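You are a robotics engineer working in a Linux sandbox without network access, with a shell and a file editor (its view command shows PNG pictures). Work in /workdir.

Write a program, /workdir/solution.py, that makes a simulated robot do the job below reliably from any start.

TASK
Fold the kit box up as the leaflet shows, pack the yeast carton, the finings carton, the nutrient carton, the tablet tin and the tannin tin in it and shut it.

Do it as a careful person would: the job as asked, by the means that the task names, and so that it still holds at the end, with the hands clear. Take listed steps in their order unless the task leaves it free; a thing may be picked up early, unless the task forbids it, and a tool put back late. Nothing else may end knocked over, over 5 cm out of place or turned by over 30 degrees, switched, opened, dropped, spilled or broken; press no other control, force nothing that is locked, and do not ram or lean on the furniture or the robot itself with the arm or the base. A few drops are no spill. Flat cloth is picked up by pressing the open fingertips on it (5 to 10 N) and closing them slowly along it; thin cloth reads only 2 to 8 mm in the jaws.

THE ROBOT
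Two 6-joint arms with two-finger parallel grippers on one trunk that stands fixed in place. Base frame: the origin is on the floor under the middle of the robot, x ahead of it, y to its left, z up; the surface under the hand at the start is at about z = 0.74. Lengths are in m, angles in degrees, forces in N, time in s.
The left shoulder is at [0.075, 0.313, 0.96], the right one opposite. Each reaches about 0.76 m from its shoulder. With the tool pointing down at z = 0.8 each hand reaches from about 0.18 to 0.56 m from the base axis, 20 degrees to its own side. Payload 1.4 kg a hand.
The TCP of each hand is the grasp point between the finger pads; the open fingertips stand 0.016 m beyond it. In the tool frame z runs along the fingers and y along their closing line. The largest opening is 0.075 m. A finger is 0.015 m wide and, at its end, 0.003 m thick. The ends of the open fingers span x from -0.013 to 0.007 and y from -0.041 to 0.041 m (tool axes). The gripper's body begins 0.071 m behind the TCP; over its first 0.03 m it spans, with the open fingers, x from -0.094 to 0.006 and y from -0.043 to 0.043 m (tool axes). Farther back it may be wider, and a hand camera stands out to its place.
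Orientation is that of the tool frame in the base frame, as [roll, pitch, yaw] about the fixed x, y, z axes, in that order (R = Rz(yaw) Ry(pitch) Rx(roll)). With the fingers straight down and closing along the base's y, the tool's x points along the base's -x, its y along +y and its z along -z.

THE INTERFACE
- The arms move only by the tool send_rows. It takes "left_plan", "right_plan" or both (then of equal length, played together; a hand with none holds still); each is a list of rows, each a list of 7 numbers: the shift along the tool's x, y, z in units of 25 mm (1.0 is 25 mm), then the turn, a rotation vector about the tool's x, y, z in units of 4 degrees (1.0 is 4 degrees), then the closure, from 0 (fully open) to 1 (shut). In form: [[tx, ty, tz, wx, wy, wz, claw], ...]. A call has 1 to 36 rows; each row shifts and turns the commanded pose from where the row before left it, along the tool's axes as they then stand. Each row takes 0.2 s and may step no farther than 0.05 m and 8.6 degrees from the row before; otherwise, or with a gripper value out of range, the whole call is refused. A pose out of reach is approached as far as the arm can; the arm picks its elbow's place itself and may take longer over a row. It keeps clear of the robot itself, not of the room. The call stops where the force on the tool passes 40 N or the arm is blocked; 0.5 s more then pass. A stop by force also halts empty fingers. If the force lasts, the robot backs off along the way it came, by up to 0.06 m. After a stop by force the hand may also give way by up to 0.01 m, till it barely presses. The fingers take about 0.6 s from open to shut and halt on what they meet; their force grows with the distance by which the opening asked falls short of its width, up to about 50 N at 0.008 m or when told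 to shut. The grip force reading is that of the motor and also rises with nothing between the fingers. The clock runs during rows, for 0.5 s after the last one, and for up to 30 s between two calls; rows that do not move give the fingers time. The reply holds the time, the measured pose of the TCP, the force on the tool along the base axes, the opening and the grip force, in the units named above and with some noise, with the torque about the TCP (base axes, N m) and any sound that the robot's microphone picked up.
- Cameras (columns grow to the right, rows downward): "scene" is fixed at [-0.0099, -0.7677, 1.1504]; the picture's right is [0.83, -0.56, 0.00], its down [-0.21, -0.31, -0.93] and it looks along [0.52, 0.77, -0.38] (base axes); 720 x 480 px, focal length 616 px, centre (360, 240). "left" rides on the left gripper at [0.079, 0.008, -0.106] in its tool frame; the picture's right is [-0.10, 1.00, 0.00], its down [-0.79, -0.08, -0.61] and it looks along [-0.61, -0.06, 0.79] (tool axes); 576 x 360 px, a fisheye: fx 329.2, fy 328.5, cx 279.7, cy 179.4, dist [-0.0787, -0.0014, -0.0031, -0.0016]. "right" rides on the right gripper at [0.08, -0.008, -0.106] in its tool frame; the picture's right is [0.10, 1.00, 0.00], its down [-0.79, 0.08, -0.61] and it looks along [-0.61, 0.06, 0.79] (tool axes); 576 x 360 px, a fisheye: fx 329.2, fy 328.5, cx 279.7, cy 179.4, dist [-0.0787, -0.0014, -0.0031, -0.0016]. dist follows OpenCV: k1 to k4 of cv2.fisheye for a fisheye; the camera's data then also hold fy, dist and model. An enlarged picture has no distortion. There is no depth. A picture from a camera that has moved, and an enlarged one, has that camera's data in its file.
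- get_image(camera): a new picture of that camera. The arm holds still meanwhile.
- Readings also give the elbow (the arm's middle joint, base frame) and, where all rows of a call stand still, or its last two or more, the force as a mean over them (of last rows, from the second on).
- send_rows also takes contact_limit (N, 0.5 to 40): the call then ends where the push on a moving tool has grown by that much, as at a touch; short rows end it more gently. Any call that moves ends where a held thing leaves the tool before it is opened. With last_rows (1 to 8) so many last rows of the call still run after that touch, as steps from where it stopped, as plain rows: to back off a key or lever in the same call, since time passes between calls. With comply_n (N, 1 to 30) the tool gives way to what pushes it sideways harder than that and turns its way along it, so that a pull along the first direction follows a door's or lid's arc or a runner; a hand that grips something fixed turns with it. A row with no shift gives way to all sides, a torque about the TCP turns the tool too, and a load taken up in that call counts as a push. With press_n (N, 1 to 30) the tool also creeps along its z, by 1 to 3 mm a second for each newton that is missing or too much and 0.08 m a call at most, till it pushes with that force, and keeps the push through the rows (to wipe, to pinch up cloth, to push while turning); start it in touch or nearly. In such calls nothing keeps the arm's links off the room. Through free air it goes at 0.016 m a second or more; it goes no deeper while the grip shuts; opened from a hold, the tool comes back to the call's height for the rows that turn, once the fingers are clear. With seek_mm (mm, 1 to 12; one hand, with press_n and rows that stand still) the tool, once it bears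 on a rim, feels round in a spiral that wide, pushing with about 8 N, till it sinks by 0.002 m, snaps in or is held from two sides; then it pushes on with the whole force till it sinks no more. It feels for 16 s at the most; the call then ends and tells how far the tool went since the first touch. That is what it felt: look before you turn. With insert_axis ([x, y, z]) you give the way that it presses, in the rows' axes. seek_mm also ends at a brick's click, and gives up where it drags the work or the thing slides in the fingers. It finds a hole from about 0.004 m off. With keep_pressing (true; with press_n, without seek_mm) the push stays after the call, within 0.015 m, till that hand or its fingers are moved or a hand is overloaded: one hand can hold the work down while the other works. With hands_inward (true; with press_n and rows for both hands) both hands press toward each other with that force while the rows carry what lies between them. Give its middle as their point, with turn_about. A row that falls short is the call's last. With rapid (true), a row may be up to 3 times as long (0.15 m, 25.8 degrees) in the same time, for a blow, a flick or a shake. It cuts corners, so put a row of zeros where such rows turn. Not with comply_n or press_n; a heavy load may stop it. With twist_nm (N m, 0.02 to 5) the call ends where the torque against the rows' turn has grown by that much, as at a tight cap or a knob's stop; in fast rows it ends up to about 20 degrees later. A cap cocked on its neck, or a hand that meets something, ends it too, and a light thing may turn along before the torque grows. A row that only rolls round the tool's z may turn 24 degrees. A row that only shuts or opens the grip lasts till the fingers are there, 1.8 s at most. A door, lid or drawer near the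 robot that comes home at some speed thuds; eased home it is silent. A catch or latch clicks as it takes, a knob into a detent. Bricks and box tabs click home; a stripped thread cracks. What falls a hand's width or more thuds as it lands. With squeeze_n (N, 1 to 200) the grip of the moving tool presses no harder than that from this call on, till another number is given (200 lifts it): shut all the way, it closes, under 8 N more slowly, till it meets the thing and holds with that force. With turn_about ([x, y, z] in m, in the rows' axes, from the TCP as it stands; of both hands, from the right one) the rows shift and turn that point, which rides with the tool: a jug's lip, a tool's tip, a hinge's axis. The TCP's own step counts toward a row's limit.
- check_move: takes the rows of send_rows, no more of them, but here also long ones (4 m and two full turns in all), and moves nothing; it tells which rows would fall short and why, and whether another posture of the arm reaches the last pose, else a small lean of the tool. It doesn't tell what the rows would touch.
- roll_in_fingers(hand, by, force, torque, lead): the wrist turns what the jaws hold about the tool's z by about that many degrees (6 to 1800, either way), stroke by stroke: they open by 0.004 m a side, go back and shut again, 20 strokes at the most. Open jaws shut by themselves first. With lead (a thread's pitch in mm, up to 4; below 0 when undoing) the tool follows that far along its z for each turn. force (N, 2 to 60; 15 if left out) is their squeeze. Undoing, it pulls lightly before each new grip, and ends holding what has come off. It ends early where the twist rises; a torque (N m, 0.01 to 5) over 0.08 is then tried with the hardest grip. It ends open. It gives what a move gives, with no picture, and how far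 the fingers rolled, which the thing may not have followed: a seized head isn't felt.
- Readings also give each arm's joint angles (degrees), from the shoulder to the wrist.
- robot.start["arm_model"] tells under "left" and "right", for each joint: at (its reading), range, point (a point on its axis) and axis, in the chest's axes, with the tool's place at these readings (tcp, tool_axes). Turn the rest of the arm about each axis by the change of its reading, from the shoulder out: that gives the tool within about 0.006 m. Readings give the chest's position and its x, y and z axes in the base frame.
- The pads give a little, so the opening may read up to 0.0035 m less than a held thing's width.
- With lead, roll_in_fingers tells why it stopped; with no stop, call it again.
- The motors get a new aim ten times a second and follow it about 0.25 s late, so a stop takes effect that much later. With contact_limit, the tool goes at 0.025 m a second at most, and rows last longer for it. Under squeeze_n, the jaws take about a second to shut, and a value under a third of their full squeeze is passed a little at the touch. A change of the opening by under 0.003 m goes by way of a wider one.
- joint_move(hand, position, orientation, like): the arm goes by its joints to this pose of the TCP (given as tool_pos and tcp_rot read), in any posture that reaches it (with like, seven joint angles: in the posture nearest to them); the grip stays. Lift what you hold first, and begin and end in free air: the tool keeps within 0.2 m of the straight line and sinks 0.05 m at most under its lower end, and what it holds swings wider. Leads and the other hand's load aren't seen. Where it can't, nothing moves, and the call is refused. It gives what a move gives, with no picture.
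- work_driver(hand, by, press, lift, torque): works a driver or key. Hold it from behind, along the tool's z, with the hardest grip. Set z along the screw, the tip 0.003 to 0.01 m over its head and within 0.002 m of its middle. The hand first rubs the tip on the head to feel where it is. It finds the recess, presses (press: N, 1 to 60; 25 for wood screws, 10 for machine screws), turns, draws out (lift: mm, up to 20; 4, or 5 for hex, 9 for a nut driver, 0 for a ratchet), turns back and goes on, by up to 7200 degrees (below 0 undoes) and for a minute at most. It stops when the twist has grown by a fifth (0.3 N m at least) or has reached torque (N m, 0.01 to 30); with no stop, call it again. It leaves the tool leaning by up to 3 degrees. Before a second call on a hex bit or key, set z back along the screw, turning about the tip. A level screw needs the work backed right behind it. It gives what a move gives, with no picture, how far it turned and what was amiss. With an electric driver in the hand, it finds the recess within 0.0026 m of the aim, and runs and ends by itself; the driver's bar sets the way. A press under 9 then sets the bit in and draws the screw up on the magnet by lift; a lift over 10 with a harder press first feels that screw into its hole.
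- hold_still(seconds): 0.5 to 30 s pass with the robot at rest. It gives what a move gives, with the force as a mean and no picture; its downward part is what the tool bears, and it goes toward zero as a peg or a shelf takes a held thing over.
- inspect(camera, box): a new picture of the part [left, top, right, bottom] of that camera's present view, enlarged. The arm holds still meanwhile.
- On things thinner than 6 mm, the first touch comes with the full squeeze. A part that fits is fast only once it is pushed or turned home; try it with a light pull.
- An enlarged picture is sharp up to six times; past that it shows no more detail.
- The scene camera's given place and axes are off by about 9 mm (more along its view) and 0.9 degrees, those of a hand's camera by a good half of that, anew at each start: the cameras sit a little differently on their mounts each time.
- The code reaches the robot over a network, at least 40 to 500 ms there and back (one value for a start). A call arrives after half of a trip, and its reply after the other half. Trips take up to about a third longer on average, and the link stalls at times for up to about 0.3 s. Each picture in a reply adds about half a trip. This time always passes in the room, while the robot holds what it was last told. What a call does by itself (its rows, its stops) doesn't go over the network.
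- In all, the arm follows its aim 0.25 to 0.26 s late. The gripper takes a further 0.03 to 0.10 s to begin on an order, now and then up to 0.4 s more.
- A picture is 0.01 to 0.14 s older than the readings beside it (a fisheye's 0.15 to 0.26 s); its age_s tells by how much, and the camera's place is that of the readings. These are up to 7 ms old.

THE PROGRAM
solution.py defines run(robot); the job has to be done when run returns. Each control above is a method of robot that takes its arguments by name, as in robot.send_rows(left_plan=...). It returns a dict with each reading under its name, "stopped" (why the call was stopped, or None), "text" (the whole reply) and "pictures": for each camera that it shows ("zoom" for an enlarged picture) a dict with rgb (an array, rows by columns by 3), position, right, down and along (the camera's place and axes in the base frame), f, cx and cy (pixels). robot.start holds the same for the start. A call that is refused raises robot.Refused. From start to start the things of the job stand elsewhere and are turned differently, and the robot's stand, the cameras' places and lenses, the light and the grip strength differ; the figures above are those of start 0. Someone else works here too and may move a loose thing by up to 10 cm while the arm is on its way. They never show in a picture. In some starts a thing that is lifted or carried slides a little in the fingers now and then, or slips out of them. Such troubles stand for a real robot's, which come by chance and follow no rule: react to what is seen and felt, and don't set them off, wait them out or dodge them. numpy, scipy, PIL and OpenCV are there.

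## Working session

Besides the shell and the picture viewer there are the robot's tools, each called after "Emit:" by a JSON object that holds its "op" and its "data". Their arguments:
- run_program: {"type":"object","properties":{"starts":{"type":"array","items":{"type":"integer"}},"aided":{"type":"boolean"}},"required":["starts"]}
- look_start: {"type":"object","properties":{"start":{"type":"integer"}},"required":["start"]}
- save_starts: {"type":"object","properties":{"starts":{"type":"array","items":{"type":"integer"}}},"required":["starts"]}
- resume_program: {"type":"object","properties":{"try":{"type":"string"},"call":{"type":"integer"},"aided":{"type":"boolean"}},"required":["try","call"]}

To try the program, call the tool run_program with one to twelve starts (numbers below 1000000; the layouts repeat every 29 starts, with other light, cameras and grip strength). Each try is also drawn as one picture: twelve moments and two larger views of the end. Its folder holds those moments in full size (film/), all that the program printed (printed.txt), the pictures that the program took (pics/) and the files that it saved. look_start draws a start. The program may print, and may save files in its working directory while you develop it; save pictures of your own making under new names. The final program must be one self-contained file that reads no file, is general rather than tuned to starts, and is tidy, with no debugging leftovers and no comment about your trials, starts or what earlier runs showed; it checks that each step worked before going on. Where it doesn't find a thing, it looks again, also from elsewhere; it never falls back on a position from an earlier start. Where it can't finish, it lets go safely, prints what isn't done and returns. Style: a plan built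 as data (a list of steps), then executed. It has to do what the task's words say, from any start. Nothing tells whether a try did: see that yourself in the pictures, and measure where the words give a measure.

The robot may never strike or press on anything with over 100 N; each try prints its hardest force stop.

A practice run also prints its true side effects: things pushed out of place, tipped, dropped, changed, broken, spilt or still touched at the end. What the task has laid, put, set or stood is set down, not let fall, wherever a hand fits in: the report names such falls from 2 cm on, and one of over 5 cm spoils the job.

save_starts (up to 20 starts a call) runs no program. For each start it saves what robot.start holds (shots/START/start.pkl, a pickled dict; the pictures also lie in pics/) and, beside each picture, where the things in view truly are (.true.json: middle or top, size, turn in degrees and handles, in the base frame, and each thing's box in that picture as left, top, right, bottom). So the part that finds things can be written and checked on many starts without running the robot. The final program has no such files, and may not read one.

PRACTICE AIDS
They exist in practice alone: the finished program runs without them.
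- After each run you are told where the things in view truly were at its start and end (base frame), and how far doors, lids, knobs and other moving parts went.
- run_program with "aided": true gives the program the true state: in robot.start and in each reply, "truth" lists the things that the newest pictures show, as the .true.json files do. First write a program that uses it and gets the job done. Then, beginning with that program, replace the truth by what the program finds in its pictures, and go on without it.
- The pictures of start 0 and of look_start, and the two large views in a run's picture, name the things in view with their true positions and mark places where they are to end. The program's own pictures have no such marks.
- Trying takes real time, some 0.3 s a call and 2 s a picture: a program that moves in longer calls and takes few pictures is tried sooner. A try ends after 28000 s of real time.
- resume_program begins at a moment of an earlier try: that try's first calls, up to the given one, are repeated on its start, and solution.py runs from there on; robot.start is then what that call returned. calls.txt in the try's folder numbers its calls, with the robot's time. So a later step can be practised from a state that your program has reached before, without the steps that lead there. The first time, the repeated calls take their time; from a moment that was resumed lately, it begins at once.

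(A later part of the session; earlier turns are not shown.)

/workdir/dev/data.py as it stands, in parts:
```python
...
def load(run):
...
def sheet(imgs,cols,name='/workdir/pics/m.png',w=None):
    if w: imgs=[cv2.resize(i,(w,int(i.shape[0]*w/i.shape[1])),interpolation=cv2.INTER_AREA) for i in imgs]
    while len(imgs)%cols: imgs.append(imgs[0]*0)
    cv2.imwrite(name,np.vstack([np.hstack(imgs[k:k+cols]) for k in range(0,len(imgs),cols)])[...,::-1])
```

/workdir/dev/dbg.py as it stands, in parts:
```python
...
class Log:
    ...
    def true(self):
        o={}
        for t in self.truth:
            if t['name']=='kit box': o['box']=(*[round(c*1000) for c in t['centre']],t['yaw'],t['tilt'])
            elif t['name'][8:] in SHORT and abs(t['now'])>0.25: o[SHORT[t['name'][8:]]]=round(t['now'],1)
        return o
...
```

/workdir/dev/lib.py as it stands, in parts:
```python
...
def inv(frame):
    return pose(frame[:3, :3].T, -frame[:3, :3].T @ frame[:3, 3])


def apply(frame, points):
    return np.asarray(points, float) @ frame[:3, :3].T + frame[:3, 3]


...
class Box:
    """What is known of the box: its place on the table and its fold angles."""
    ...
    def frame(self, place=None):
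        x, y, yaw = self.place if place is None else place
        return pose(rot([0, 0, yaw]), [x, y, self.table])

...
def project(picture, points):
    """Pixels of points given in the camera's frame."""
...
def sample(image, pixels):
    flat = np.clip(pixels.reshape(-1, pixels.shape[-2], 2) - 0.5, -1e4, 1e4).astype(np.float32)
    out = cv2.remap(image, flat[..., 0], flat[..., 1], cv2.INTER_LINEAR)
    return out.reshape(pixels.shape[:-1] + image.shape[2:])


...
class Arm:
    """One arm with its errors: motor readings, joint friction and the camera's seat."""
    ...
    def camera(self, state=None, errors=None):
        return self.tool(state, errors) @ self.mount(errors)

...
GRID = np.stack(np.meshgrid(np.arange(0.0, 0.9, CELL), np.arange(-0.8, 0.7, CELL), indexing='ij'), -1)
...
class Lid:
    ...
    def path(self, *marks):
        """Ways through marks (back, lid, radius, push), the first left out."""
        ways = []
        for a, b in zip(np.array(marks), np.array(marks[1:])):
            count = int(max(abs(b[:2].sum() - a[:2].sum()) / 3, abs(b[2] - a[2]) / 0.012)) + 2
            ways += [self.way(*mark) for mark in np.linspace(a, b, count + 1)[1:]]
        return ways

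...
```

View /workdir/runs/071_start12/film.png

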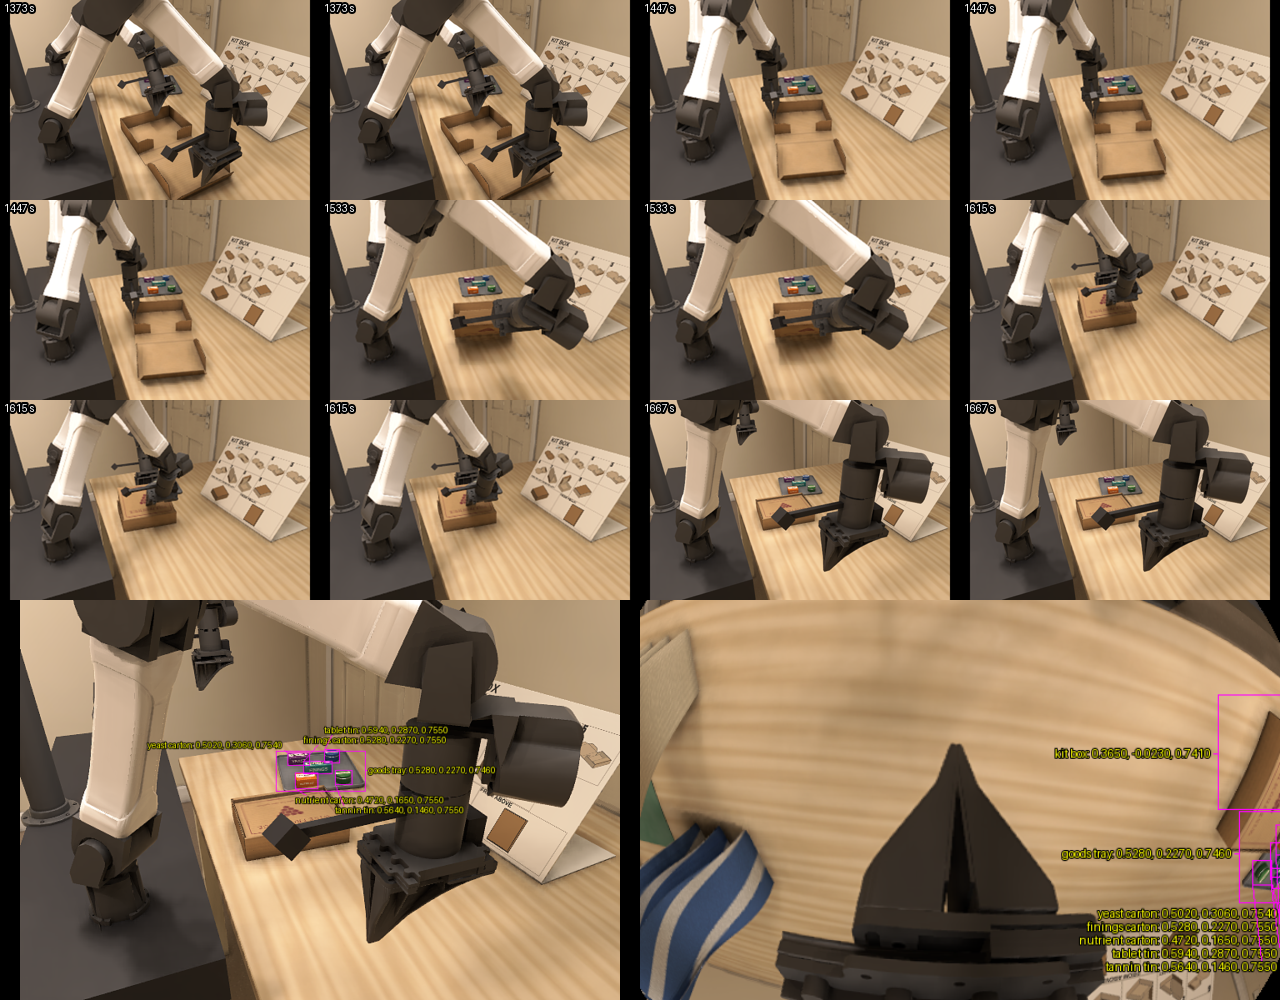

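```bash
cd /workdir/dev; cat vision.py survey.py; cat data.py
```

```text
# ---------------------------------------------------------------- pictures
def project(picture, points):
    """Pixels of points given in the camera's frame."""
    x, y, z = points[..., 0], points[..., 1], points[..., 2]
    if picture.get('dist') is not None:
        radius = np.hypot(x, y) + 1e-12
        angle = np.arctan2(radius, z)
        k, square = picture['dist'], angle * angle
        scale = angle * (1 + square * (k[0] + square * (k[1] + square * (k[2] + square * k[3])))) / radius
        scale = np.where(angle > 1.2, 1e4, scale)
    else:
        scale = 1 / np.maximum(z, 1e-5)
    return np.stack([picture['cx'] + picture['f'] * x * scale,
                     picture['cy'] + picture.get('fy', picture['f']) * y * scale], -1)


def rays(picture, pixels):
    """Unit rays, in the camera's frame, through pixels."""
    pixels = np.asarray(pixels, float)
    x = (pixels[..., 0] - picture['cx']) / picture['f']
    y = (pixels[..., 1] - picture['cy']) / picture.get('fy', picture['f'])
    radius = np.hypot(x, y) + 1e-12
    if picture.get('dist') is not None:
        grid, k = np.linspace(0, 1.35, 400), picture['dist']
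        angle = np.interp(radius, grid * np.polyval([k[3], k[2], k[1], k[0], 1], grid ** 2), grid)
    else:
        angle = np.arctan(radius)
    return np.stack([x / radius * np.sin(angle), y / radius * np.sin(angle), np.cos(angle)], -1)


def sample(image, pixels):
    flat = np.clip(pixels.reshape(-1, pixels.shape[-2], 2) - 0.5, -1e4, 1e4).astype(np.float32)
    out = cv2.remap(image, flat[..., 0], flat[..., 1], cv2.INTER_LINEAR)
    return out.reshape(pixels.shape[:-1] + image.shape[2:])


def channels(picture):
    """Per pixel: log brightness, redness (card is redder than the table), and whether it may be card or table."""
    logs = np.log(cv2.GaussianBlur(picture['rgb'].astype(np.float32), (0, 0), 0.6) + 2)
    light, warmth = logs.mean(2), logs[..., 0] - logs[..., 2]
    redness = logs[..., 0] + 0.45 * logs[..., 2] - 1.45 * logs[..., 1]
    bright = light > np.percentile(light, 60)
    other = (light < np.percentile(light, 80) - 0.5) & (warmth < np.median(warmth[bright]) - 0.2)
    other |= light < np.percentile(light, 80) - 1.7
    other = cv2.morphologyEx(other.astype(np.uint8), cv2.MORPH_OPEN, np.ones((7, 7), np.uint8))
    other = cv2.dilate(other, np.ones((7, 7), np.uint8))
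    return np.dstack([light, redness, 1 - other.astype(np.float32)])


def make_edges():
    """Short pieces of the cut edges and creases: panel, middle, direction, outward normal, length, is a crease."""
    pieces = []
    for name, (parent, _, _, outline) in PANELS.items():
        for a, b in zip(np.array(outline), np.array(outline[1:] + outline[:1])):
            length = np.linalg.norm(b - a)
            if length < 0.018:
                continue
            along = (b - a) / length
            outward = np.array([-along[1], along[0]])
            count = max(1, round(length / 0.026))
            for k in range(count):
                middle = a + along * length * (k + 0.5) / count
                beyond = [other for other in PANELS if other != name and cv2.pointPolygonTest(
                    np.float32(PANELS[other][3]), tuple(middle + 0.0007 * outward), False) > 0]
                if not beyond or beyond[0] == parent:
                    pieces.append((name, [*middle, CARD / 2], [*along, 0], [*outward, 0], length / count, bool(beyond)))
    return [np.array(column) for column in zip(*pieces)]


EDGE_PANEL, EDGE_MIDDLE, EDGE_ALONG, EDGE_OUT, EDGE_LENGTH, EDGE_CREASE = make_edges()
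STEP = 0.0005


def flat_profiles(picture, image, camera, reach):
    """How much each edge piece of the flat blank shows at offsets up to reach; camera in the box frame."""
    slit = ~EDGE_CREASE & (np.abs(np.abs(EDGE_MIDDLE[:, 0]) - 0.103) < 0.0025) & (np.abs(EDGE_MIDDLE[:, 1]) < 0.135)
    use = np.flatnonzero(~slit & ~np.isin(EDGE_PANEL, ('top', 'inner')) | ~EDGE_CREASE & (EDGE_PANEL == 'inner'))
    middle, along, outward, folds = EDGE_MIDDLE[use].copy(), EDGE_ALONG[use], EDGE_OUT[use], EDGE_CREASE[use]
    toward = camera[:3, 3] - middle
    facing = ~folds & ((toward * outward).sum(1) / toward[:, 2] * CARD > 0.0008)
    middle[~facing, 2] = CARD
    offsets = np.arange(-reach - 0.004, reach + 0.0041, STEP)
    points = (middle[:, None, None] + offsets[None, None, :, None] * outward[:, None, None]
              + (np.linspace(-0.45, 0.45, 16)[None, :] * EDGE_LENGTH[use, None])[..., None, None] * along[:, None, None])
    values = sample(image, project(picture, apply(inv(camera), points)))
    light, redness = values[..., 0].mean(1), values[..., 1].mean(1)
    clear = minimum_filter1d(values[..., 2].min(1), 15, axis=1) > 0.99
    rim = -gaussian_filter1d(redness, 2.0, order=1) * 250
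    fold = gaussian_filter1d(320 * light - 400 * redness, 2.5, order=2)
    cut = gaussian_filter1d(light, 2.0, order=2) * 67
    answer = np.where(folds[:, None], fold, np.where(facing[:, None], cut, rim)) * clear
    return middle, along, outward, offsets, answer


def peaks(offsets, answer, reach, least=0.3):
    """The best offset of each profile and its weight (0 where there is none)."""
    best = np.argmax(answer * (1 - 0.5 * (offsets / (reach + 0.001)) ** 2) * (np.abs(offsets) <= reach), 1)
    best = np.clip(best, 1, len(offsets) - 2)
    before, top, after = (answer[np.arange(len(best)), best + k] for k in (-1, 0, 1))
    good = (top > least) & (top >= before) & (top >= after) & (before != 0) & (after != 0)
    bend = np.minimum(before - 2 * top + after, -1e-9)
    return offsets[best] + STEP * np.clip(0.5 * (before - after) / bend, -1, 1), np.minimum(top, 1.0) * good


def edge_misses(seen, camera):
    """Distance (m) of each ray from the edge that it was matched with."""
    middle, along, ray, _ = seen
    across = np.cross(along, ray @ camera[:3, :3].T)
    return ((middle - camera[:3, 3]) * across).sum(1) / np.linalg.norm(across, axis=1)


def nudged(frame, change):
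    return pose(rot(change[3:]) @ frame[:3, :3], frame[:3, 3] + change[:3])


def match_flat(picture, camera, reach):
    """Fit the camera (box frame) to the flat blank.  Returns it and the edge pieces that agree."""
    image = channels(picture)
    middle, _, outward, offsets, answer = flat_profiles(picture, image, camera, reach + 0.012)
    shown = np.flatnonzero(answer.any(1))
    if len(shown) < 12:
        return camera, None
    answer = gaussian_filter1d(np.clip(answer, 0, 1), 3)
    centre = middle[shown].mean(0)
    lever = middle - centre
    grid = np.arange(-reach, reach + 1e-6, 0.002)
    shifts = np.stack(np.meshgrid(grid, grid), -1).reshape(-1, 2)
    best = (-1.0, None, None)
    for yaw, scale in itertools.product(np.linspace(-3, 3, 9) * reach, np.array([-1.2, 0, 1.2]) * reach):
        moved = (yaw * np.cross(lever, outward)[:, 2] + scale * (lever * outward).sum(1))[shown, None]
        index = np.clip(np.round((moved + outward[shown, :2] @ shifts.T - offsets[0]) / STEP), 0, len(offsets) - 1)
        score = answer[shown[:, None], index.astype(int)].sum(0)
        if score.max() > best[0]:
            best = (score.max(), shifts[score.argmax()], yaw)
    camera = inv(pose(position=[*best[1], 0]) @ about(centre, UP, np.degrees(best[2]))) @ camera
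    for span in (0.010, 0.007, 0.005, 0.003, 0.003):
        middle, along, outward, offsets, answer = flat_profiles(picture, image, camera, span)
        offset, weight = peaks(offsets, answer, span)
        ray = apply(inv(camera), middle + offset[:, None] * outward)
        seen = [part[weight > 0] for part in (middle, along, ray, weight)]
        if len(seen[0]) < 12:
            return camera, None
        fit = least_squares(lambda x: np.r_[seen[3] * edge_misses(seen, nudged(camera, x)) * 1000, x[:3] / 0.03, x[3:] / 0.1],
                            np.zeros(6), loss='cauchy', f_scale=span * 200, x_scale=[1, 1, 1, 4, 4, 4])
        camera = nudged(camera, fit.x)
    agree = np.abs(edge_misses(seen, camera)) < 0.0015
    return camera, [part[agree] for part in seen]


def table_grid(step):
    return np.stack(np.meshgrid(np.arange(0.0, 0.9, step), np.arange(-0.8, 0.7, step), indexing='ij'), -1)


def blank_candidates(views, table, count=4):
    """Likely places (x, y, yaw) of the flat blank; views are (picture, camera pose)."""
    step = 0.006
    grid = table_grid(step)
    points = np.dstack([grid, np.full(grid.shape[:2], table + CARD)])
    total = np.zeros(grid.shape[:2], np.float32)
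    for picture, camera in views:
        values = sample(cv2.GaussianBlur(channels(picture), (0, 0), 1.2), project(picture, apply(inv(camera), points)))
        clear = (values[..., 2] > 0.99).astype(np.float32)
        if clear.sum() < 500:
            continue
        redness = values[..., 1] - np.median(values[..., 1][clear > 0])
        clear *= np.abs(redness) < 0.09
        around = cv2.GaussianBlur(redness * clear, (0, 0), 9) / (cv2.GaussianBlur(clear, (0, 0), 9) + 1e-6)
        total += np.clip(redness - around, -0.02, 0.02) * clear
    found = []
    for yaw in np.radians(np.arange(0, 360, 4)):
        shape = np.zeros((141, 141), np.uint8)
        for _, _, _, outline in PANELS.values():
            corners = np.array(outline) @ rot([0, 0, yaw])[:2, :2].T / step + 70
            cv2.fillPoly(shape, [np.int32(np.round(corners[:, ::-1] * 8))], 1, shift=3)
        shape = shape.astype(np.float32)
        score = cv2.filter2D(total, -1, cv2.GaussianBlur(shape, (0, 0), 1) - cv2.GaussianBlur(shape, (0, 0), 7),
                             borderType=cv2.BORDER_CONSTANT)
        at = np.unravel_index(score.argmax(), score.shape)
        found.append((score.max(), np.array([*grid[at], yaw])))
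    chosen = []
    for _, place in sorted(found, key=lambda f: -f[0]):
        if all(np.cos(place[2] - other[2]) < 0.96 or np.linalg.norm(place[:2] - other[:2]) > 0.05 for other in chosen):
            chosen.append(place)
    return chosen[:count]


def fingertip_rays(picture, mount, opening):
    """Rays to the two fingertips' corners in an enlarged hand picture, or None if they do not stand out."""
    grey = cv2.GaussianBlur(picture['rgb'].astype(np.float32).mean(2), (0, 0), 0.8)
    found = []
    for expected in project(picture, apply(inv(mount), fingertip_corners(opening))):
        span = int(picture['f'] * 0.13)
        left, top = max(0, int(expected[0]) - span), max(0, int(expected[1]) - span)
        window = grey[top:top + 2 * span, left:left + 2 * span]
        dark, light = np.percentile(window, 4), np.median(window[:span // 2])
        if light < 1.6 * dark + 8:
            return None
        _, labels, stats, _ = cv2.connectedComponentsWithStats(cv2.morphologyEx(
            (window < 0.55 * dark + 0.45 * light).astype(np.uint8), cv2.MORPH_OPEN, np.ones((3, 3), np.uint8)))
        rows, columns = np.nonzero(labels == 1 + np.argmax(stats[1:, 4]))
        end = rows <= rows.min() + picture['f'] * 0.011
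        if rows.min() < 2 or np.ptp(columns[end]) > picture['f'] * 0.04:
            return None
        found.append([left + columns[end].mean() + 0.5, top + rows.min()])
    return rays(picture, found)


def fingertip_corners(opening):
    return np.array([[0.006, s * (opening / 2 + 0.002), 0.0155] for s in (-1, 1)])


# ---------------------------------------------------------------- calibration
SIGHT = unit([-0.45, 0, 0.89])       # a free line of sight of the hand's camera, over the fingertips
STAND = np.array([[-0.3, -0.455, 0.825], [0.155, 0.455, 0.882]])      # the robot's own shoulder board
ERROR_SPREAD = np.r_[[0.04] * 6, np.radians([1e-3, 0.1, 0.08, 0.3, 0.3, 0.01]), np.radians([0.15] + [0.08] * 5),
                     [0.005] * 3, [0.006] * 3]
ERROR_PRIOR = np.r_[[0.0] * 6, np.radians([0, 0.05, 0.03, 0.3, 0.2, 0]), np.radians([-0.2] + [-0.08] * 5), [0.0] * 6]


def stand_clearance(arm, points):
    """Distance of the hand from the robot's shoulder board and from its own arm's foot."""
    board = np.linalg.norm(np.maximum(0, np.maximum(STAND[0] - points, points - STAND[1])), axis=1)
    foot = np.linalg.norm(points[:, :2] - arm.chain.points[0, :2], axis=1) - 0.06
    return min(board.min(), np.where(points[:, 2] > STAND[1, 2], foot, 1.0).min())


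def beyond_box(box, points):
    """How far points reach past the flat blank's far side, toward the leaflet that leans back there."""
    local = apply(inv(box.frame()), points)
    far = np.sign(np.cos(box.place[2]))
    return (far * local[:, 0] - SIDE_END - 0.35 * local[:, 2]).max()


class Survey:
    """Finds the arms' errors and the blank's place together, from many pictures of the flat blank."""

    def __init__(self, mover, box):
        self.mover, self.box = mover, box
        self.views, self.tips, self.pictures = [], {}, {}
        self.table = box.table

    def poses(self, arm, count):
        """Reachable, safe and widely different joint poses from which the hand's camera sees the blank."""
        random = np.random.default_rng(0)
        base, found = arm.chain.points[0], []
        for _ in range(900):
            target = apply(self.box.frame(), [random.uniform(-0.06, 0.06), random.uniform(-0.12, 0.22), 0])
            outward = unit(np.r_[target[:2] - base[:2], 0])
            tool = hand(np.zeros(3), np.r_[random.uniform(-0.55, 0.55, 2), -1], turn(UP, random.uniform(-105, 105)) @ -outward)
            sight = tool[:3, :3] @ SIGHT
            tool[:3, 3] = target - sight * random.uniform(0.22, 0.36) - tool[:3, :3] @ arm.seat[:3, 3]
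            if sight[2] > -0.62:
                continue
            points = hand_points(tool, FULL_OPENING)
            if points[:, 2].min() < self.table + 0.075 or beyond_box(self.box, points) > 0 \
                    or stand_clearance(arm, points) < 0.05:
                continue
            q, miss = arm.solve(tool, seed_for(arm, tool), 0.12)
            if miss < 1e-3:
                found.append(q)
            if len(found) >= 70:
                break
        chosen = [arm.joints()]
        while found and len(chosen) <= count:
            apart = [min(np.linalg.norm((q - c) * [1.5, 1, 1, 1, 1.5, 0.6]) for c in chosen) for q in found]
            chosen.append(found.pop(int(np.argmax(apart))))
        order = [chosen.pop(0)]
        while chosen:
            order.append(chosen.pop(int(np.argmin([np.abs(q - order[-1]).max() for q in chosen]))))
        return order[1:]

    def match(self, arm, state, picture, reach):
        _, seen = match_flat(picture, inv(self.box.frame()) @ arm.camera(state), reach)
        if seen is not None and seen[3].sum() > 16:
            self.views.append((arm, state, seen))

    def settle(self, arm):
        """Fit, and leave out the views that do not agree with the rest."""
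        while True:
            self.adjust(arm)
            own, scatter = [view for view in self.views if view[0] is arm], self.scatter(arm)
            if len(own) < 3 or max(scatter) < 0.002:
                return len(own)
            self.views = [view for view in self.views if view is not own[int(np.argmax(scatter))]]

    def review(self, arm):
        """Match all of an arm's pictures again, now that its errors are known."""
        self.views = [view for view in self.views if view[0] is not arm]
        for state, picture in self.pictures[arm]:
            self.match(arm, state, picture, 0.012)
        return self.settle(arm)

    def look(self, arm):
        picture = self.mover.robot.get_image(camera=arm.side)['pictures'][arm.side]
        self.pictures.setdefault(arm, []).append((arm.state(), picture))
        self.match(arm, arm.state(), picture, 0.036 if sum(view[0] is arm for view in self.views) < 4 else 0.016)
        if len(self.tips.get(arm, [])) < 2:
            zoom = self.mover.robot.inspect(camera=arm.side, box=[140, 40, 420, 260])['pictures']['zoom']
            tips = fingertip_rays(zoom, arm.mount(), arm.opening)
            if tips is not None:
                self.tips.setdefault(arm, []).append((tips, arm.opening))
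        self.settle(arm)

    def adjust(self, *arms):
        """Least squares over these arms' errors, and over the blank's place if the right arm is among them."""
        free_box = any(arm.side == 'right' for arm in arms)
        views = [view for view in self.views if view[0] in arms]
        spread = np.r_[np.tile(ERROR_SPREAD, len(arms)), [0.05, 0.05, 0.2, 0.002] if free_box else []]
        prior = np.r_[np.tile(ERROR_PRIOR, len(arms)), [*self.box.place, self.table] if free_box else []]
        now = np.r_[np.concatenate([arm.errors for arm in arms]), [*self.box.place, self.box.table] if free_box else []]

        def misses(x):
            errors = {arm: x[24 * k:24 * k + 24] for k, arm in enumerate(arms)}
            to_box = inv(pose(rot([0, 0, x[-2]]), [x[-4], x[-3], x[-1]]) if free_box else self.box.frame())
            parts = [seen[3] * edge_misses(seen, to_box @ arm.camera(state, errors[arm])) * 1000
                     for arm, state, seen in views]
            parts = [part / (1 + (part / 2.0) ** 2) ** 0.25 * 0.5 for part in parts]
            for arm in arms:
                for tips, opening in self.tips.get(arm, []):
                    corners = apply(inv(arm.mount(errors[arm])), fingertip_corners(opening))
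                    parts.append(np.cross(tips, corners).ravel() / 0.0004)
            return np.concatenate(parts + [(x - prior) / spread])

        x = least_squares(misses, now, x_scale=spread, max_nfev=8).x
        for k, arm in enumerate(arms):
            arm.errors = x[24 * k:24 * k + 24]
        if free_box:
            self.box.place, self.box.table = x[-4:-1], x[-1]

    def scatter(self, arm):
        """Root mean square miss (m) of each of the arm's views."""
        return [np.sqrt(np.mean(edge_misses(seen, inv(self.box.frame()) @ arm.camera(state)) ** 2))
                for owner, state, seen in self.views if owner is arm]


def seed_for(arm, tool):
    return arm.chain.inverse(tool[None])[0][0]
"""hand pictures with believed camera and true box state"""
import pickle,glob,json,os,numpy as np,cv2
from lib import *
SHORT={'left side':'side-','right side':'side+','left front ear':'front ear-','right front ear':'front ear+','left back ear':'back ear-','right back ear':'back ear+','front wall':'front','wall top':'top','inner wall':'inner','back wall':'back','lid':'lid','lid flap':'flap','left lid wing':'wing-','right lid wing':'wing+'}
def load(run):
    d=glob.glob(f'/workdir/runs/{run}*')[0]; items=pickle.load(open(d+'/log.pkl','rb'))
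    files=sorted(glob.glob(d+'/pics/*.png')); files=[f for f in files if not os.path.basename(f).startswith('000')]
    want=[(k,c) for k,it in enumerate(items) if it[0] in ('get_image','inspect') for c in it[2]['pictures']]
    files=files[-len(want):]; out=[]; truth={}
    ck=pickle.load(open(sorted(glob.glob(d+'/ck_*.pkl'))[0],'rb')); G=ck['extra']['gauge']; table=ck['box']['table']
    for t in ck['start'].get('truth',[]): truth[t['name']]=t
    at=dict(zip(want,files))
    for k,it in enumerate(items):
        for t in it[2].get('truth',[]): truth[t['name']]=t
        for c in it[2]['pictures'] if it[0]=='get_image' else ():
            if c=='scene': continue
            f=at[(k,c)]; assert c in f,(f,c)
            p=dict(it[2]['pictures'][c]); p['rgb']=cv2.imread(f)[...,::-1].copy()
            b=truth['kit box']; box=Box(0,0,0,table); box.set_frame(G@pose(rot([0,0,np.radians(b['yaw'])]),[*b['centre'][:2],table]))
            for n,t in truth.items():
                if n[8:] in SHORT: box.angles[SHORT[n[8:]]]=t['now']
            a=it[3]['arms'][c]
            out.append(dict(file=f,picture=p,box=box,camera=a['camera'],tool=a['tool'],opening=a['opening'],side=c,tilt=b['tilt'],arms=it[3]['arms'],before=it[3]['box']))
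    return out
def draw(picture,camera,box,col=(0,255,0),img=None):
    img=picture['rgb'].copy() if img is None else img
    for name,f in panel_frames(box.angles).items():
        o=np.c_[PANELS[name][3],np.full(len(PANELS[name][3]),CARD/2)]
        for a,b in zip(o,np.roll(o,1,0)):
            P=project(picture,apply(inv(camera)@box.frame()@f,np.linspace(a,b,12)))
            for p in P:
                if np.abs(p).max()<3000: cv2.circle(img,(int(p[0]),int(p[1])),1,col,-1)
    return img
def sheet(imgs,cols,name='/workdir/pics/m.png',w=None):
    if w: imgs=[cv2.resize(i,(w,int(i.shape[0]*w/i.shape[1])),interpolation=cv2.INTER_AREA) for i in imgs]
    while len(imgs)%cols: imgs.append(imgs[0]*0)
    cv2.imwrite(name,np.vstack([np.hstack(imgs[k:k+cols]) for k in range(0,len(imgs),cols)])[...,::-1])
```

```bash
cd /workdir/dev
python3 - <<'E'
from data import *
import warnings
tot={}
for r in range(31,72):
    try:
        v=load('%03d'%r); tot[r]=len(v)
    except Exception as e: tot[r]=type(e).__name__[:5]
print(tot)
import os
print({os.path.basename(d)[:3]:os.path.basename(d)[4:] for d in sorted(glob.glob('/workdir/runs/0[3-7]*')) if 'start12' not in d})
E
```

```text
{31: 22, 32: 'Index', 33: 25, 34: 'Index', 35: 31, 36: 'Index', 37: 21, 38: 7, 39: 35, 40: 19, 41: 'Index', 42: 33, 43: 33, 44: 7, 45: 8, 46: 5, 47: 11, 48: 'Index', 49: 'Index', 50: 'Index', 51: 7, 52: 7, 53: 7, 54: 10, 55: 22, 56: 8, 57: 'Index', 58: 'Index', 59: 'Index', 60: 6, 61: 3, 62: 'Index', 63: 'FileN', 64: 6, 65: 7, 66: 27, 67: 11, 68: 4, 69: 12, 70: 5, 71: 3}
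{}
```

```bash
cd /workdir/dev; python3 - <<'E'
from data import *
ims=[]
for r,ks in ((37,(0,3,9,16)),(43,(2,10,20,30)),(55,(3,12,20)),(56,(4,7)),(66,(2,9,20)),(67,(3,7,10)),(71,(0,))):
    v=load('%03d'%r)
    for k in ks:
        im=v[k]['picture']['rgb'].copy(); cv2.putText(im,f'{r}.{k}',(4,24),0,.8,(255,255,0),2); ims.append(im)
sheet(ims,4,w=460)
E
```

```text
(no output)
```

View /workdir/pics/m.png

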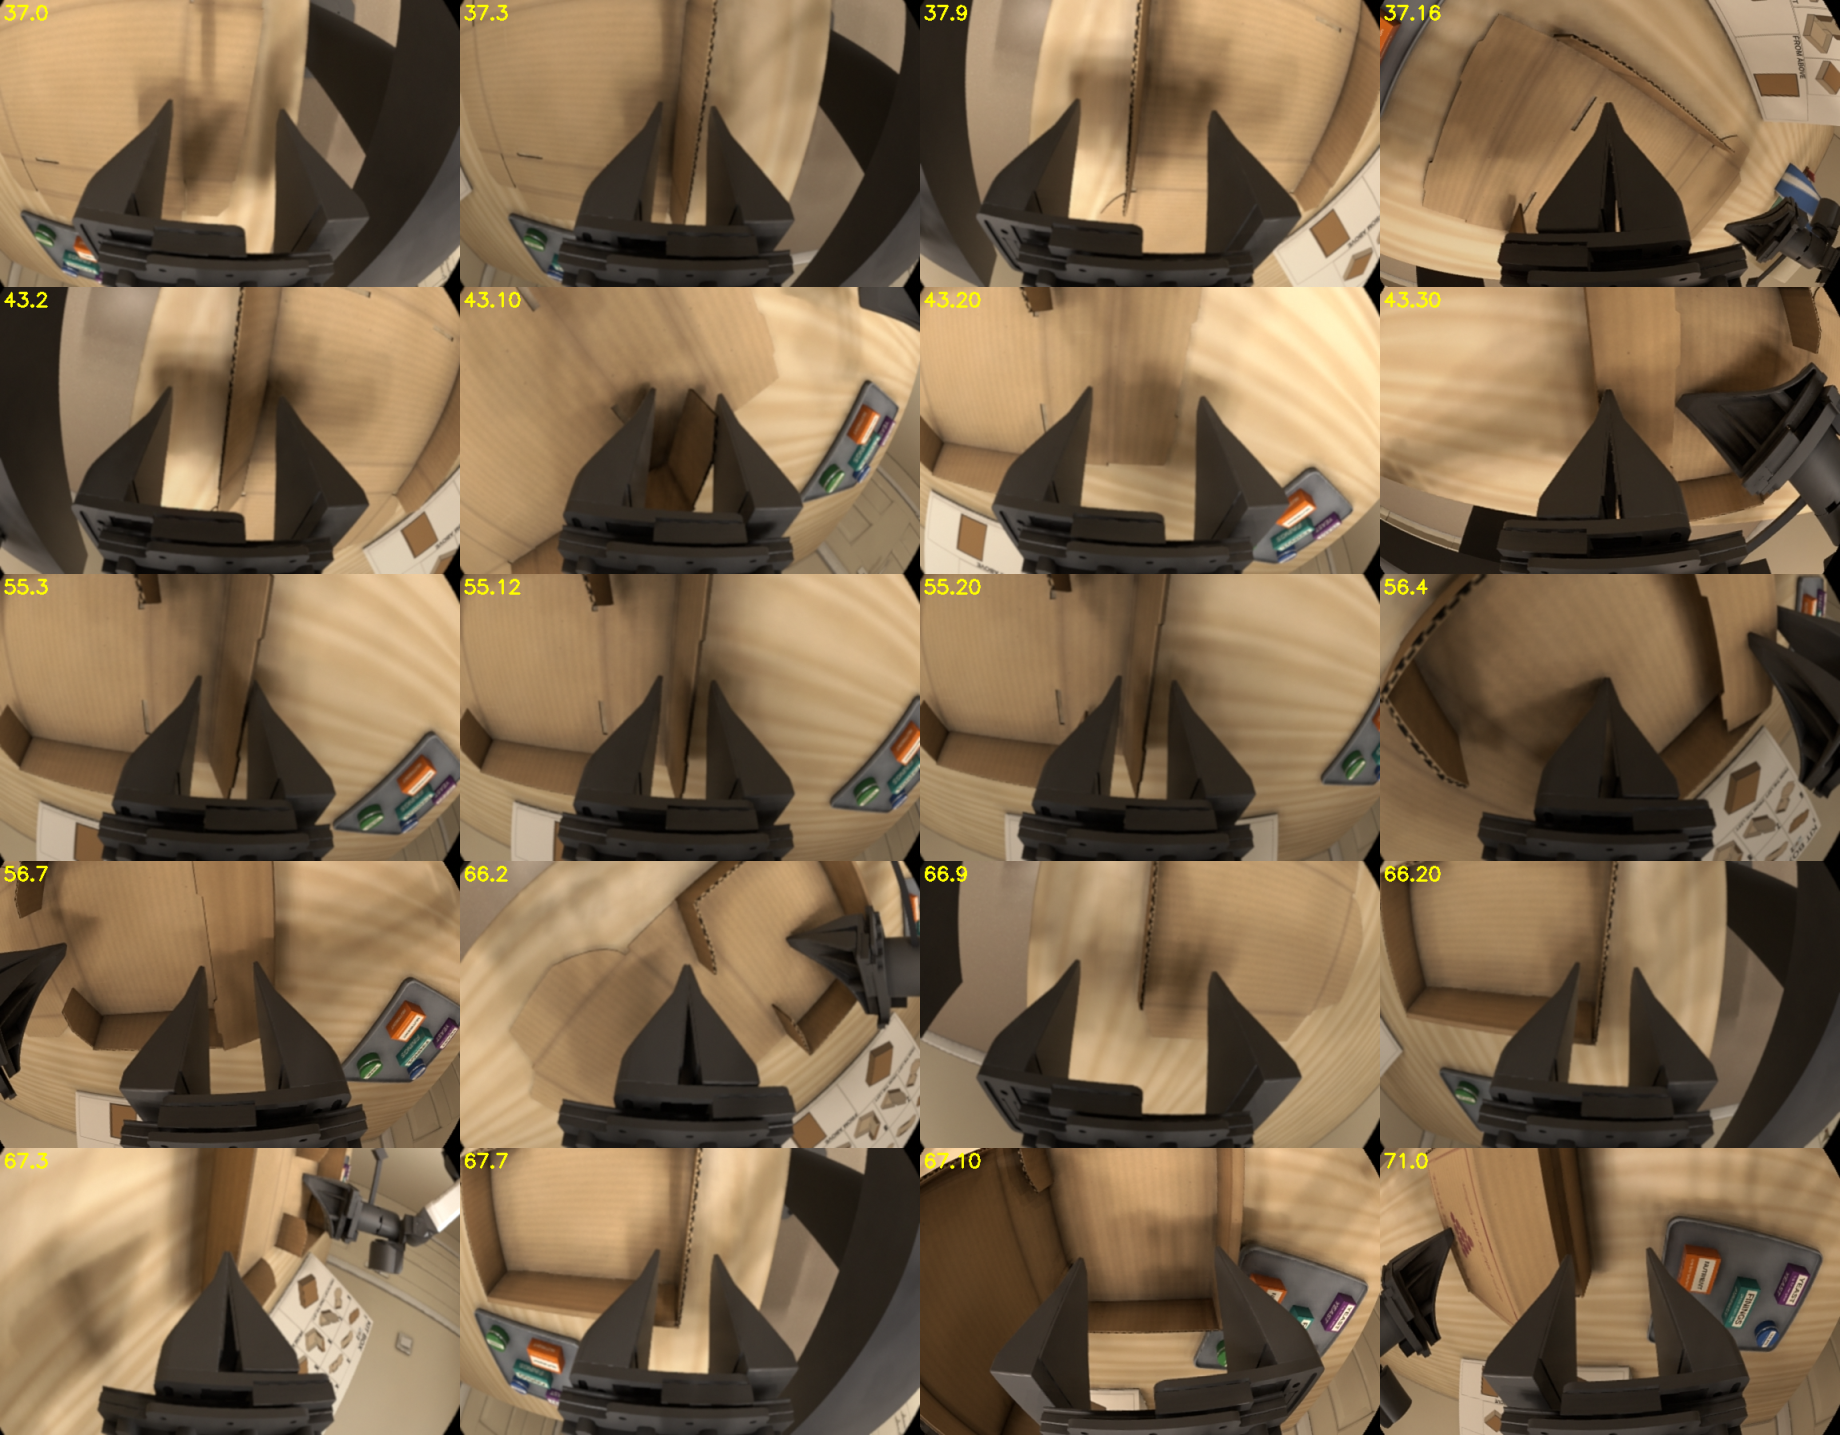

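```bash
cd /workdir/dev; cat exp17.py; python3 - <<'E'
from data import *
ims=[]
for s in (0,3,4,5,6,8,10,13,15,17,18,19):
    st=pickle.load(open(f'/workdir/shots/{s}/start.pkl','rb')); im=st['pictures']['scene']['rgb'].copy(); cv2.putText(im,str(s),(4,34),0,1.2,(255,255,0),2); ims.append(im)
sheet(ims,4,w=470)
print(json.load(open(glob.glob('/workdir/shots/4/pics/*scene.true.json')[0]))[:3] if 0 else [ (t['name'],t.get('size')) for t in json.load(open(glob.glob('/workdir/shots/4/pics/*scene.true.json')[0])) if 'kit box ' not in t['name'] or 'leaf' in t['name']])
E
```

```text
def press_to(job, arm, way_at, want, rounds=2):
    """Raise or ease the push till the reading is the wanted one."""
    ask = want
    for _ in range(rounds):
        if abs(arm.force[2] - want) < 1.5: break
        ask += np.clip(want - arm.force[2], -6, 6)
        job.mover.follow(arm, [way_at(ask)], rest=2)
    return ask

def pinch2(job, arm, name, L, al, mode, F=20, N=14, pin=0.013, pull=3, lean=45):
    mv, robot, box = job.mover, job.robot, job.box
    job.locate(); c, lean = job.creases(arm, name, L, (al,), pin, (lean, 40, 35, 30))
    O = min(0.075, L + pin + .005)
    job.set_down(arm, c, -3, O, F - 4, .7); out = [job.st(arm, c, name)]
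    ask = press_to(job, arm, lambda f: c.way(-3, O, f - 4, .7), F - 4) + 4 if 0 else F
    ask = press_to(job, arm, lambda f: c.way(-3, O, f, .75), F, 3) if not mv.follow(arm, [c.way(-3, O, F - 2, .75)], rest=2) else F
    c.pin = c.measure(arm)[0]
    def W(t, span, opening, share, pl=pull):
        w = c.way(t, span, ask, share, pull=pl); w.opening = opening; return w
    if mode == 'pos':
        for _ in range(2):
            if not mv.follow(arm, [W(-3, c.span(0, 0), L - .014, .8, 0)], rest=6, squeeze_n=6): break
        out.append(job.st(arm, c, name)); o = arm.opening - (N - 4) / 4300
        c.pin = c.measure(arm)[0]
        mv.follow(arm, [W(-3, arm.opening, o, .9)], rest=5, squeeze_n=200)
    else:
        o = L - .014
        for _ in range(2):
            if not mv.follow(arm, [W(-3, c.span(0, 0), o, .85)], rest=6, squeeze_n=N): break
    out.append(job.st(arm, c, name)); c.pin = c.measure(arm)[0]; span = arm.opening
    for ts in ((0, 4, 8, 12), (16, 20, 25), np.linspace(30, lean, 4)):
        mv.follow(arm, [W(t, span, o, min(1, .9 + t / 40)) for t in ts]); out.append(job.st(arm, c, name)); t = ts[-1]
        if robot.ang(name) < t / 2: break
    mv.follow(arm, [c.way(t, O, 6) for t in (t, t, *np.linspace(t, 0, 8))], squeeze_n=8); mv.line(arm, c.way(0, O, lift=.07), .015, free=True)
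    print(name, mode, F, N, f'ask{ask:.0f}', ', '.join(out), '->', robot.ang(name), robot.true()['box'][:2])

def calibrate(robot):
    mv=Mover(robot); robot.mover=mv
    b=[t for t in robot.truth if t['name']=='kit box'][0]
    box=Box(*b['centre'][:2],np.radians(b['yaw']),0.74); robot.box=box; job=Job(robot,mv,box)
    sv=Survey(mv,box)
    for arm,other,n in ((job.right,job.left,13),(job.left,job.right,12)):
        job.park(other)
        for q in sv.poses(arm,n):
            mv.swing(arm,q,FULL_OPENING); sv.look(arm)
        k=len(sv.scatter(arm)); sv.review(arm)
        print('err',np.degrees(arm.errors[:6]),arm.errors[18:21]*1000,'views',k,'scatter',np.array(sv.scatter(arm))*1000)
    print('box',box.place[:2]*1000,np.degrees(box.place[2]),box.table,b['centre'],b['yaw'])
    job.park(job.left); robot.sync()
    robot.checkpoint('cal')
    return job

def run(robot):
    robot=Log(robot); job=calibrate(robot)
    modes=('pos','sq') if robot.truebox()[0]<.37 else ('sq','pos')
    for k,(name,L,al) in enumerate((('side-',.0485,0),('side+',.0485,0),('wing-',.04,.222),('wing+',.04,.222),('flap',.04,0))):
        pinch2(job,job.right,name,L,al,modes[k%2])
    robot.save()Traceback (most recent call last):
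  File "<stdin>", line 6, in <module>
TypeError: string indices must be integers, not 'str'
```

View /workdir/pics/m.png

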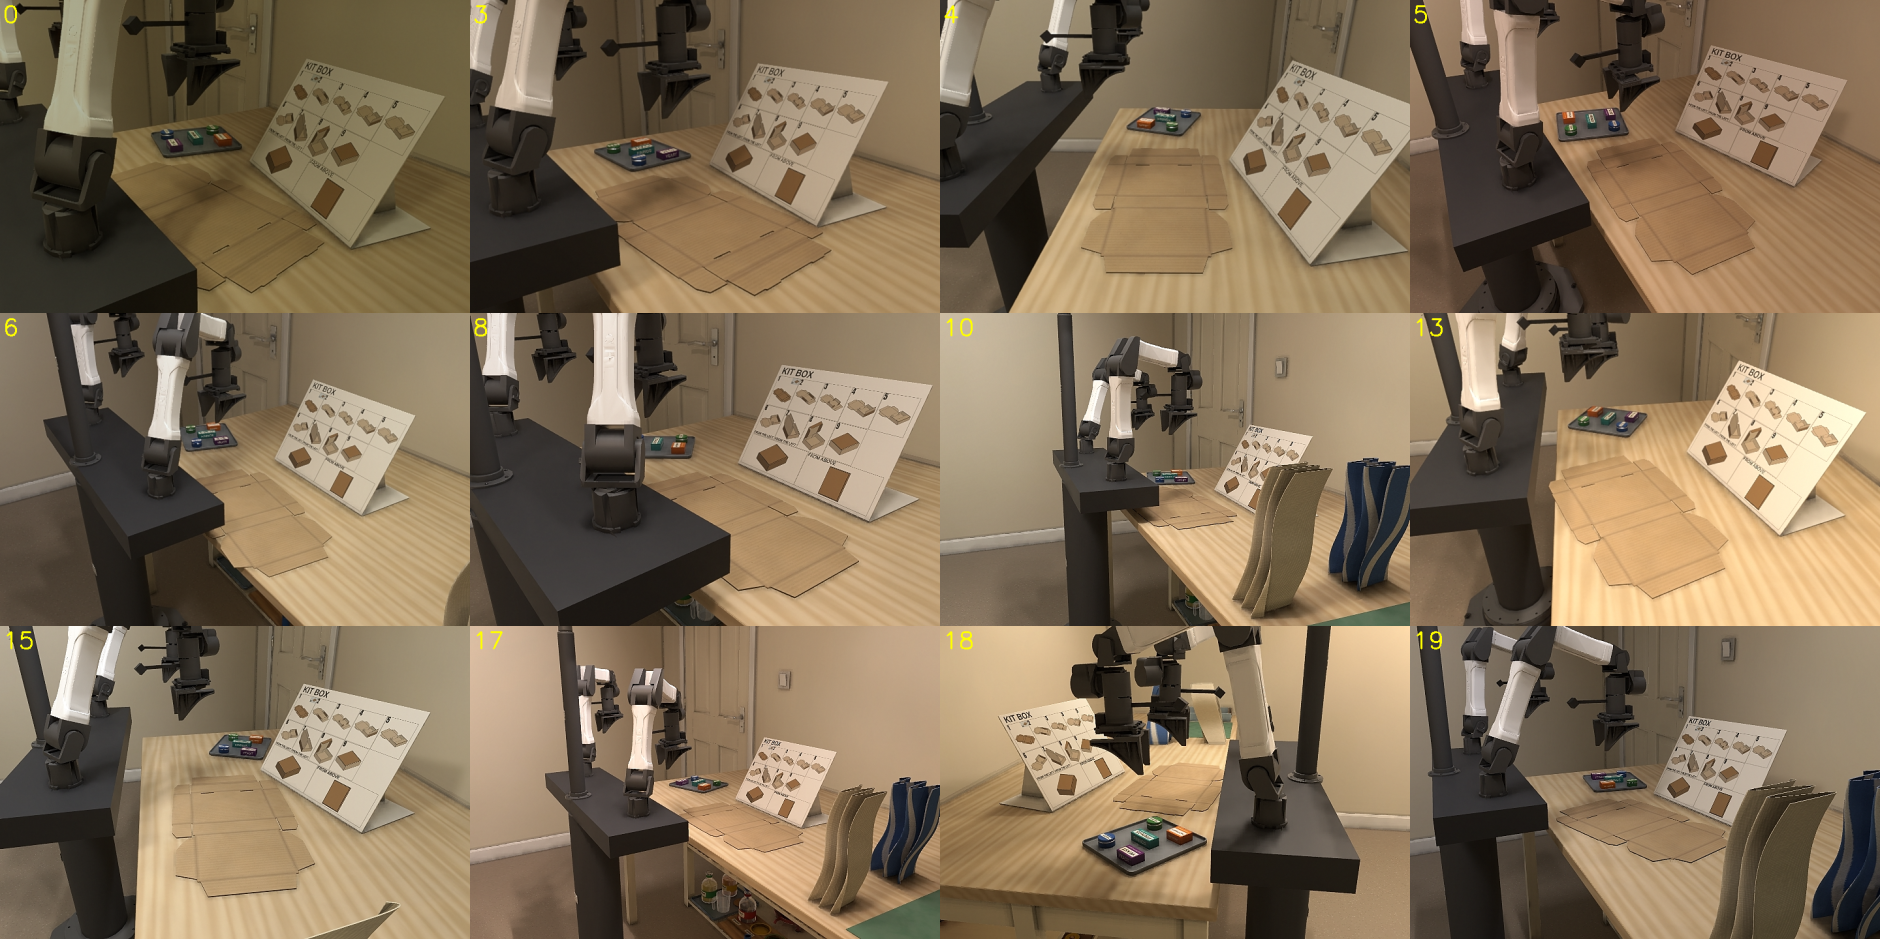

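```bash
cd /workdir/dev; cat t_find.py; cat > ds.py <<'E'
"""survey pictures of a run with calibrated cameras"""
from data import *
def survey(d):
    d='/workdir/runs/'+d; items=pickle.load(open(d+'/log.pkl','rb')); ck=pickle.load(open(d+'/ck_cal.pkl','rb'))
    files=[f for f in sorted(glob.glob(d+'/pics/*.png')) if not os.path.basename(f).startswith('000')]
    want=[(k,c) for k,it in enumerate(items) if it[0] in ('get_image','inspect') for c in it[2]['pictures']]
    at=dict(zip(want,files[-len(want):])); arms={}
    for s,a in ck['arms'].items(): arms[s]=Arm(s,ck['start']); arms[s].__dict__.update(a)
    out=[]
    for k,it in enumerate(items[:ck['n']+1]):
        if it[0]=='get_image':
            c=it[1]['camera']; p=dict(it[2]['pictures'][c]); p['rgb']=cv2.imread(at[(k,c)])[...,::-1].copy()
            out.append((p,arms[c].camera(it[3]['arms'][c]['state'])))
    box=Box(0,0,0,0); box.__dict__.update(ck['box']); return out,box,ck
E
python3 - <<'E'
from ds import *
ims=[]
for d in ('027_start12','027_start8','021_start4'):
    views,box,ck=survey(d); P=np.dstack([GRID,np.full(GRID.shape[:2],box.table)]); st=[]
    for p,c in views:
        px=project(p,apply(inv(c),P)); ok=(px[...,0]>20)&(px[...,0]<556)&(px[...,1]>2)&(px[...,1]<255)&~((px[...,1]>110)&(abs(px[...,0]-280)<60+px[...,1]*.6))
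        lg=np.log(cv2.GaussianBlur(p['rgb'].astype(np.float32),(0,0),1)+2); v=sample(lg,px)
        q=project(p,apply(inv(c)@box.frame(),np.array([[x,y,0] for x in np.linspace(-.09,.09,9) for y in np.linspace(-.15,.28,20)]))); q=q[(q[:,1]>0)&(q[:,1]<120)&(q[:,0]>0)&(q[:,0]<576)]
        ref=np.median(sample(lg,q[None])[0],0); v=v-ref; v[~ok]=np.nan; st.append(v)
    st=np.array(st); med=np.nanmedian(st,0); w=np.nanmedian(st[...,0]-st[...,2],0); n=np.isfinite(st[...,0]).sum(0)
    a=np.clip(np.nan_to_num(np.exp(med)*[200,150,100]),0,255).astype(np.uint8); b=cv2.applyColorMap(np.clip(np.nan_to_num(w,nan=-1)*300+200,0,255).astype(np.uint8),cv2.COLORMAP_JET)[...,::-1]; c=cv2.applyColorMap(np.clip(n*20,0,255).astype(np.uint8),cv2.COLORMAP_JET)[...,::-1]
    ims+=[cv2.resize(i[::-1,::-1].copy(),None,fx=2,fy=2) for i in (a,b,c)]
sheet(ims,3)
E
```

```text
from lib import *
import pickle,json,time
for s in range(20):
    S=pickle.load(open(f'../shots/{s}/start.pkl','rb')); b=[t for c in('scene','right','left') for t in json.load(open(f'../shots/{s}/pics/000_{c}.true.json'))['things'] if t['name']=='kit box'][0]
    t=time.time(); C=blank_candidates([(p,read_camera(p)) for p in S['pictures'].values()],.74)
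    print(s,round(time.time()-t,1),[(int(np.linalg.norm(c[:2]-b['centre'][:2])*1000),int((np.degrees(c[2])-b['yaw']+180)%360-180)) for c in C],end=' ')
    p=S['pictures']['scene']
    for c in C:
        T,seen=match_flat(p,inv(Box(*c,.74).frame())@read_camera(p),0.03); print(0 if seen is None else round(seen[3].sum()),end=' ')
    p=S['pictures']['right']; print('|',end='')
    for c in C:
        T,seen=match_flat(p,inv(Box(*c,.74).frame())@read_camera(p),0.036); print(0 if seen is None else round(seen[3].sum()),end=' ')
    print()<stdin>:10: RuntimeWarning: All-NaN slice encountered
```

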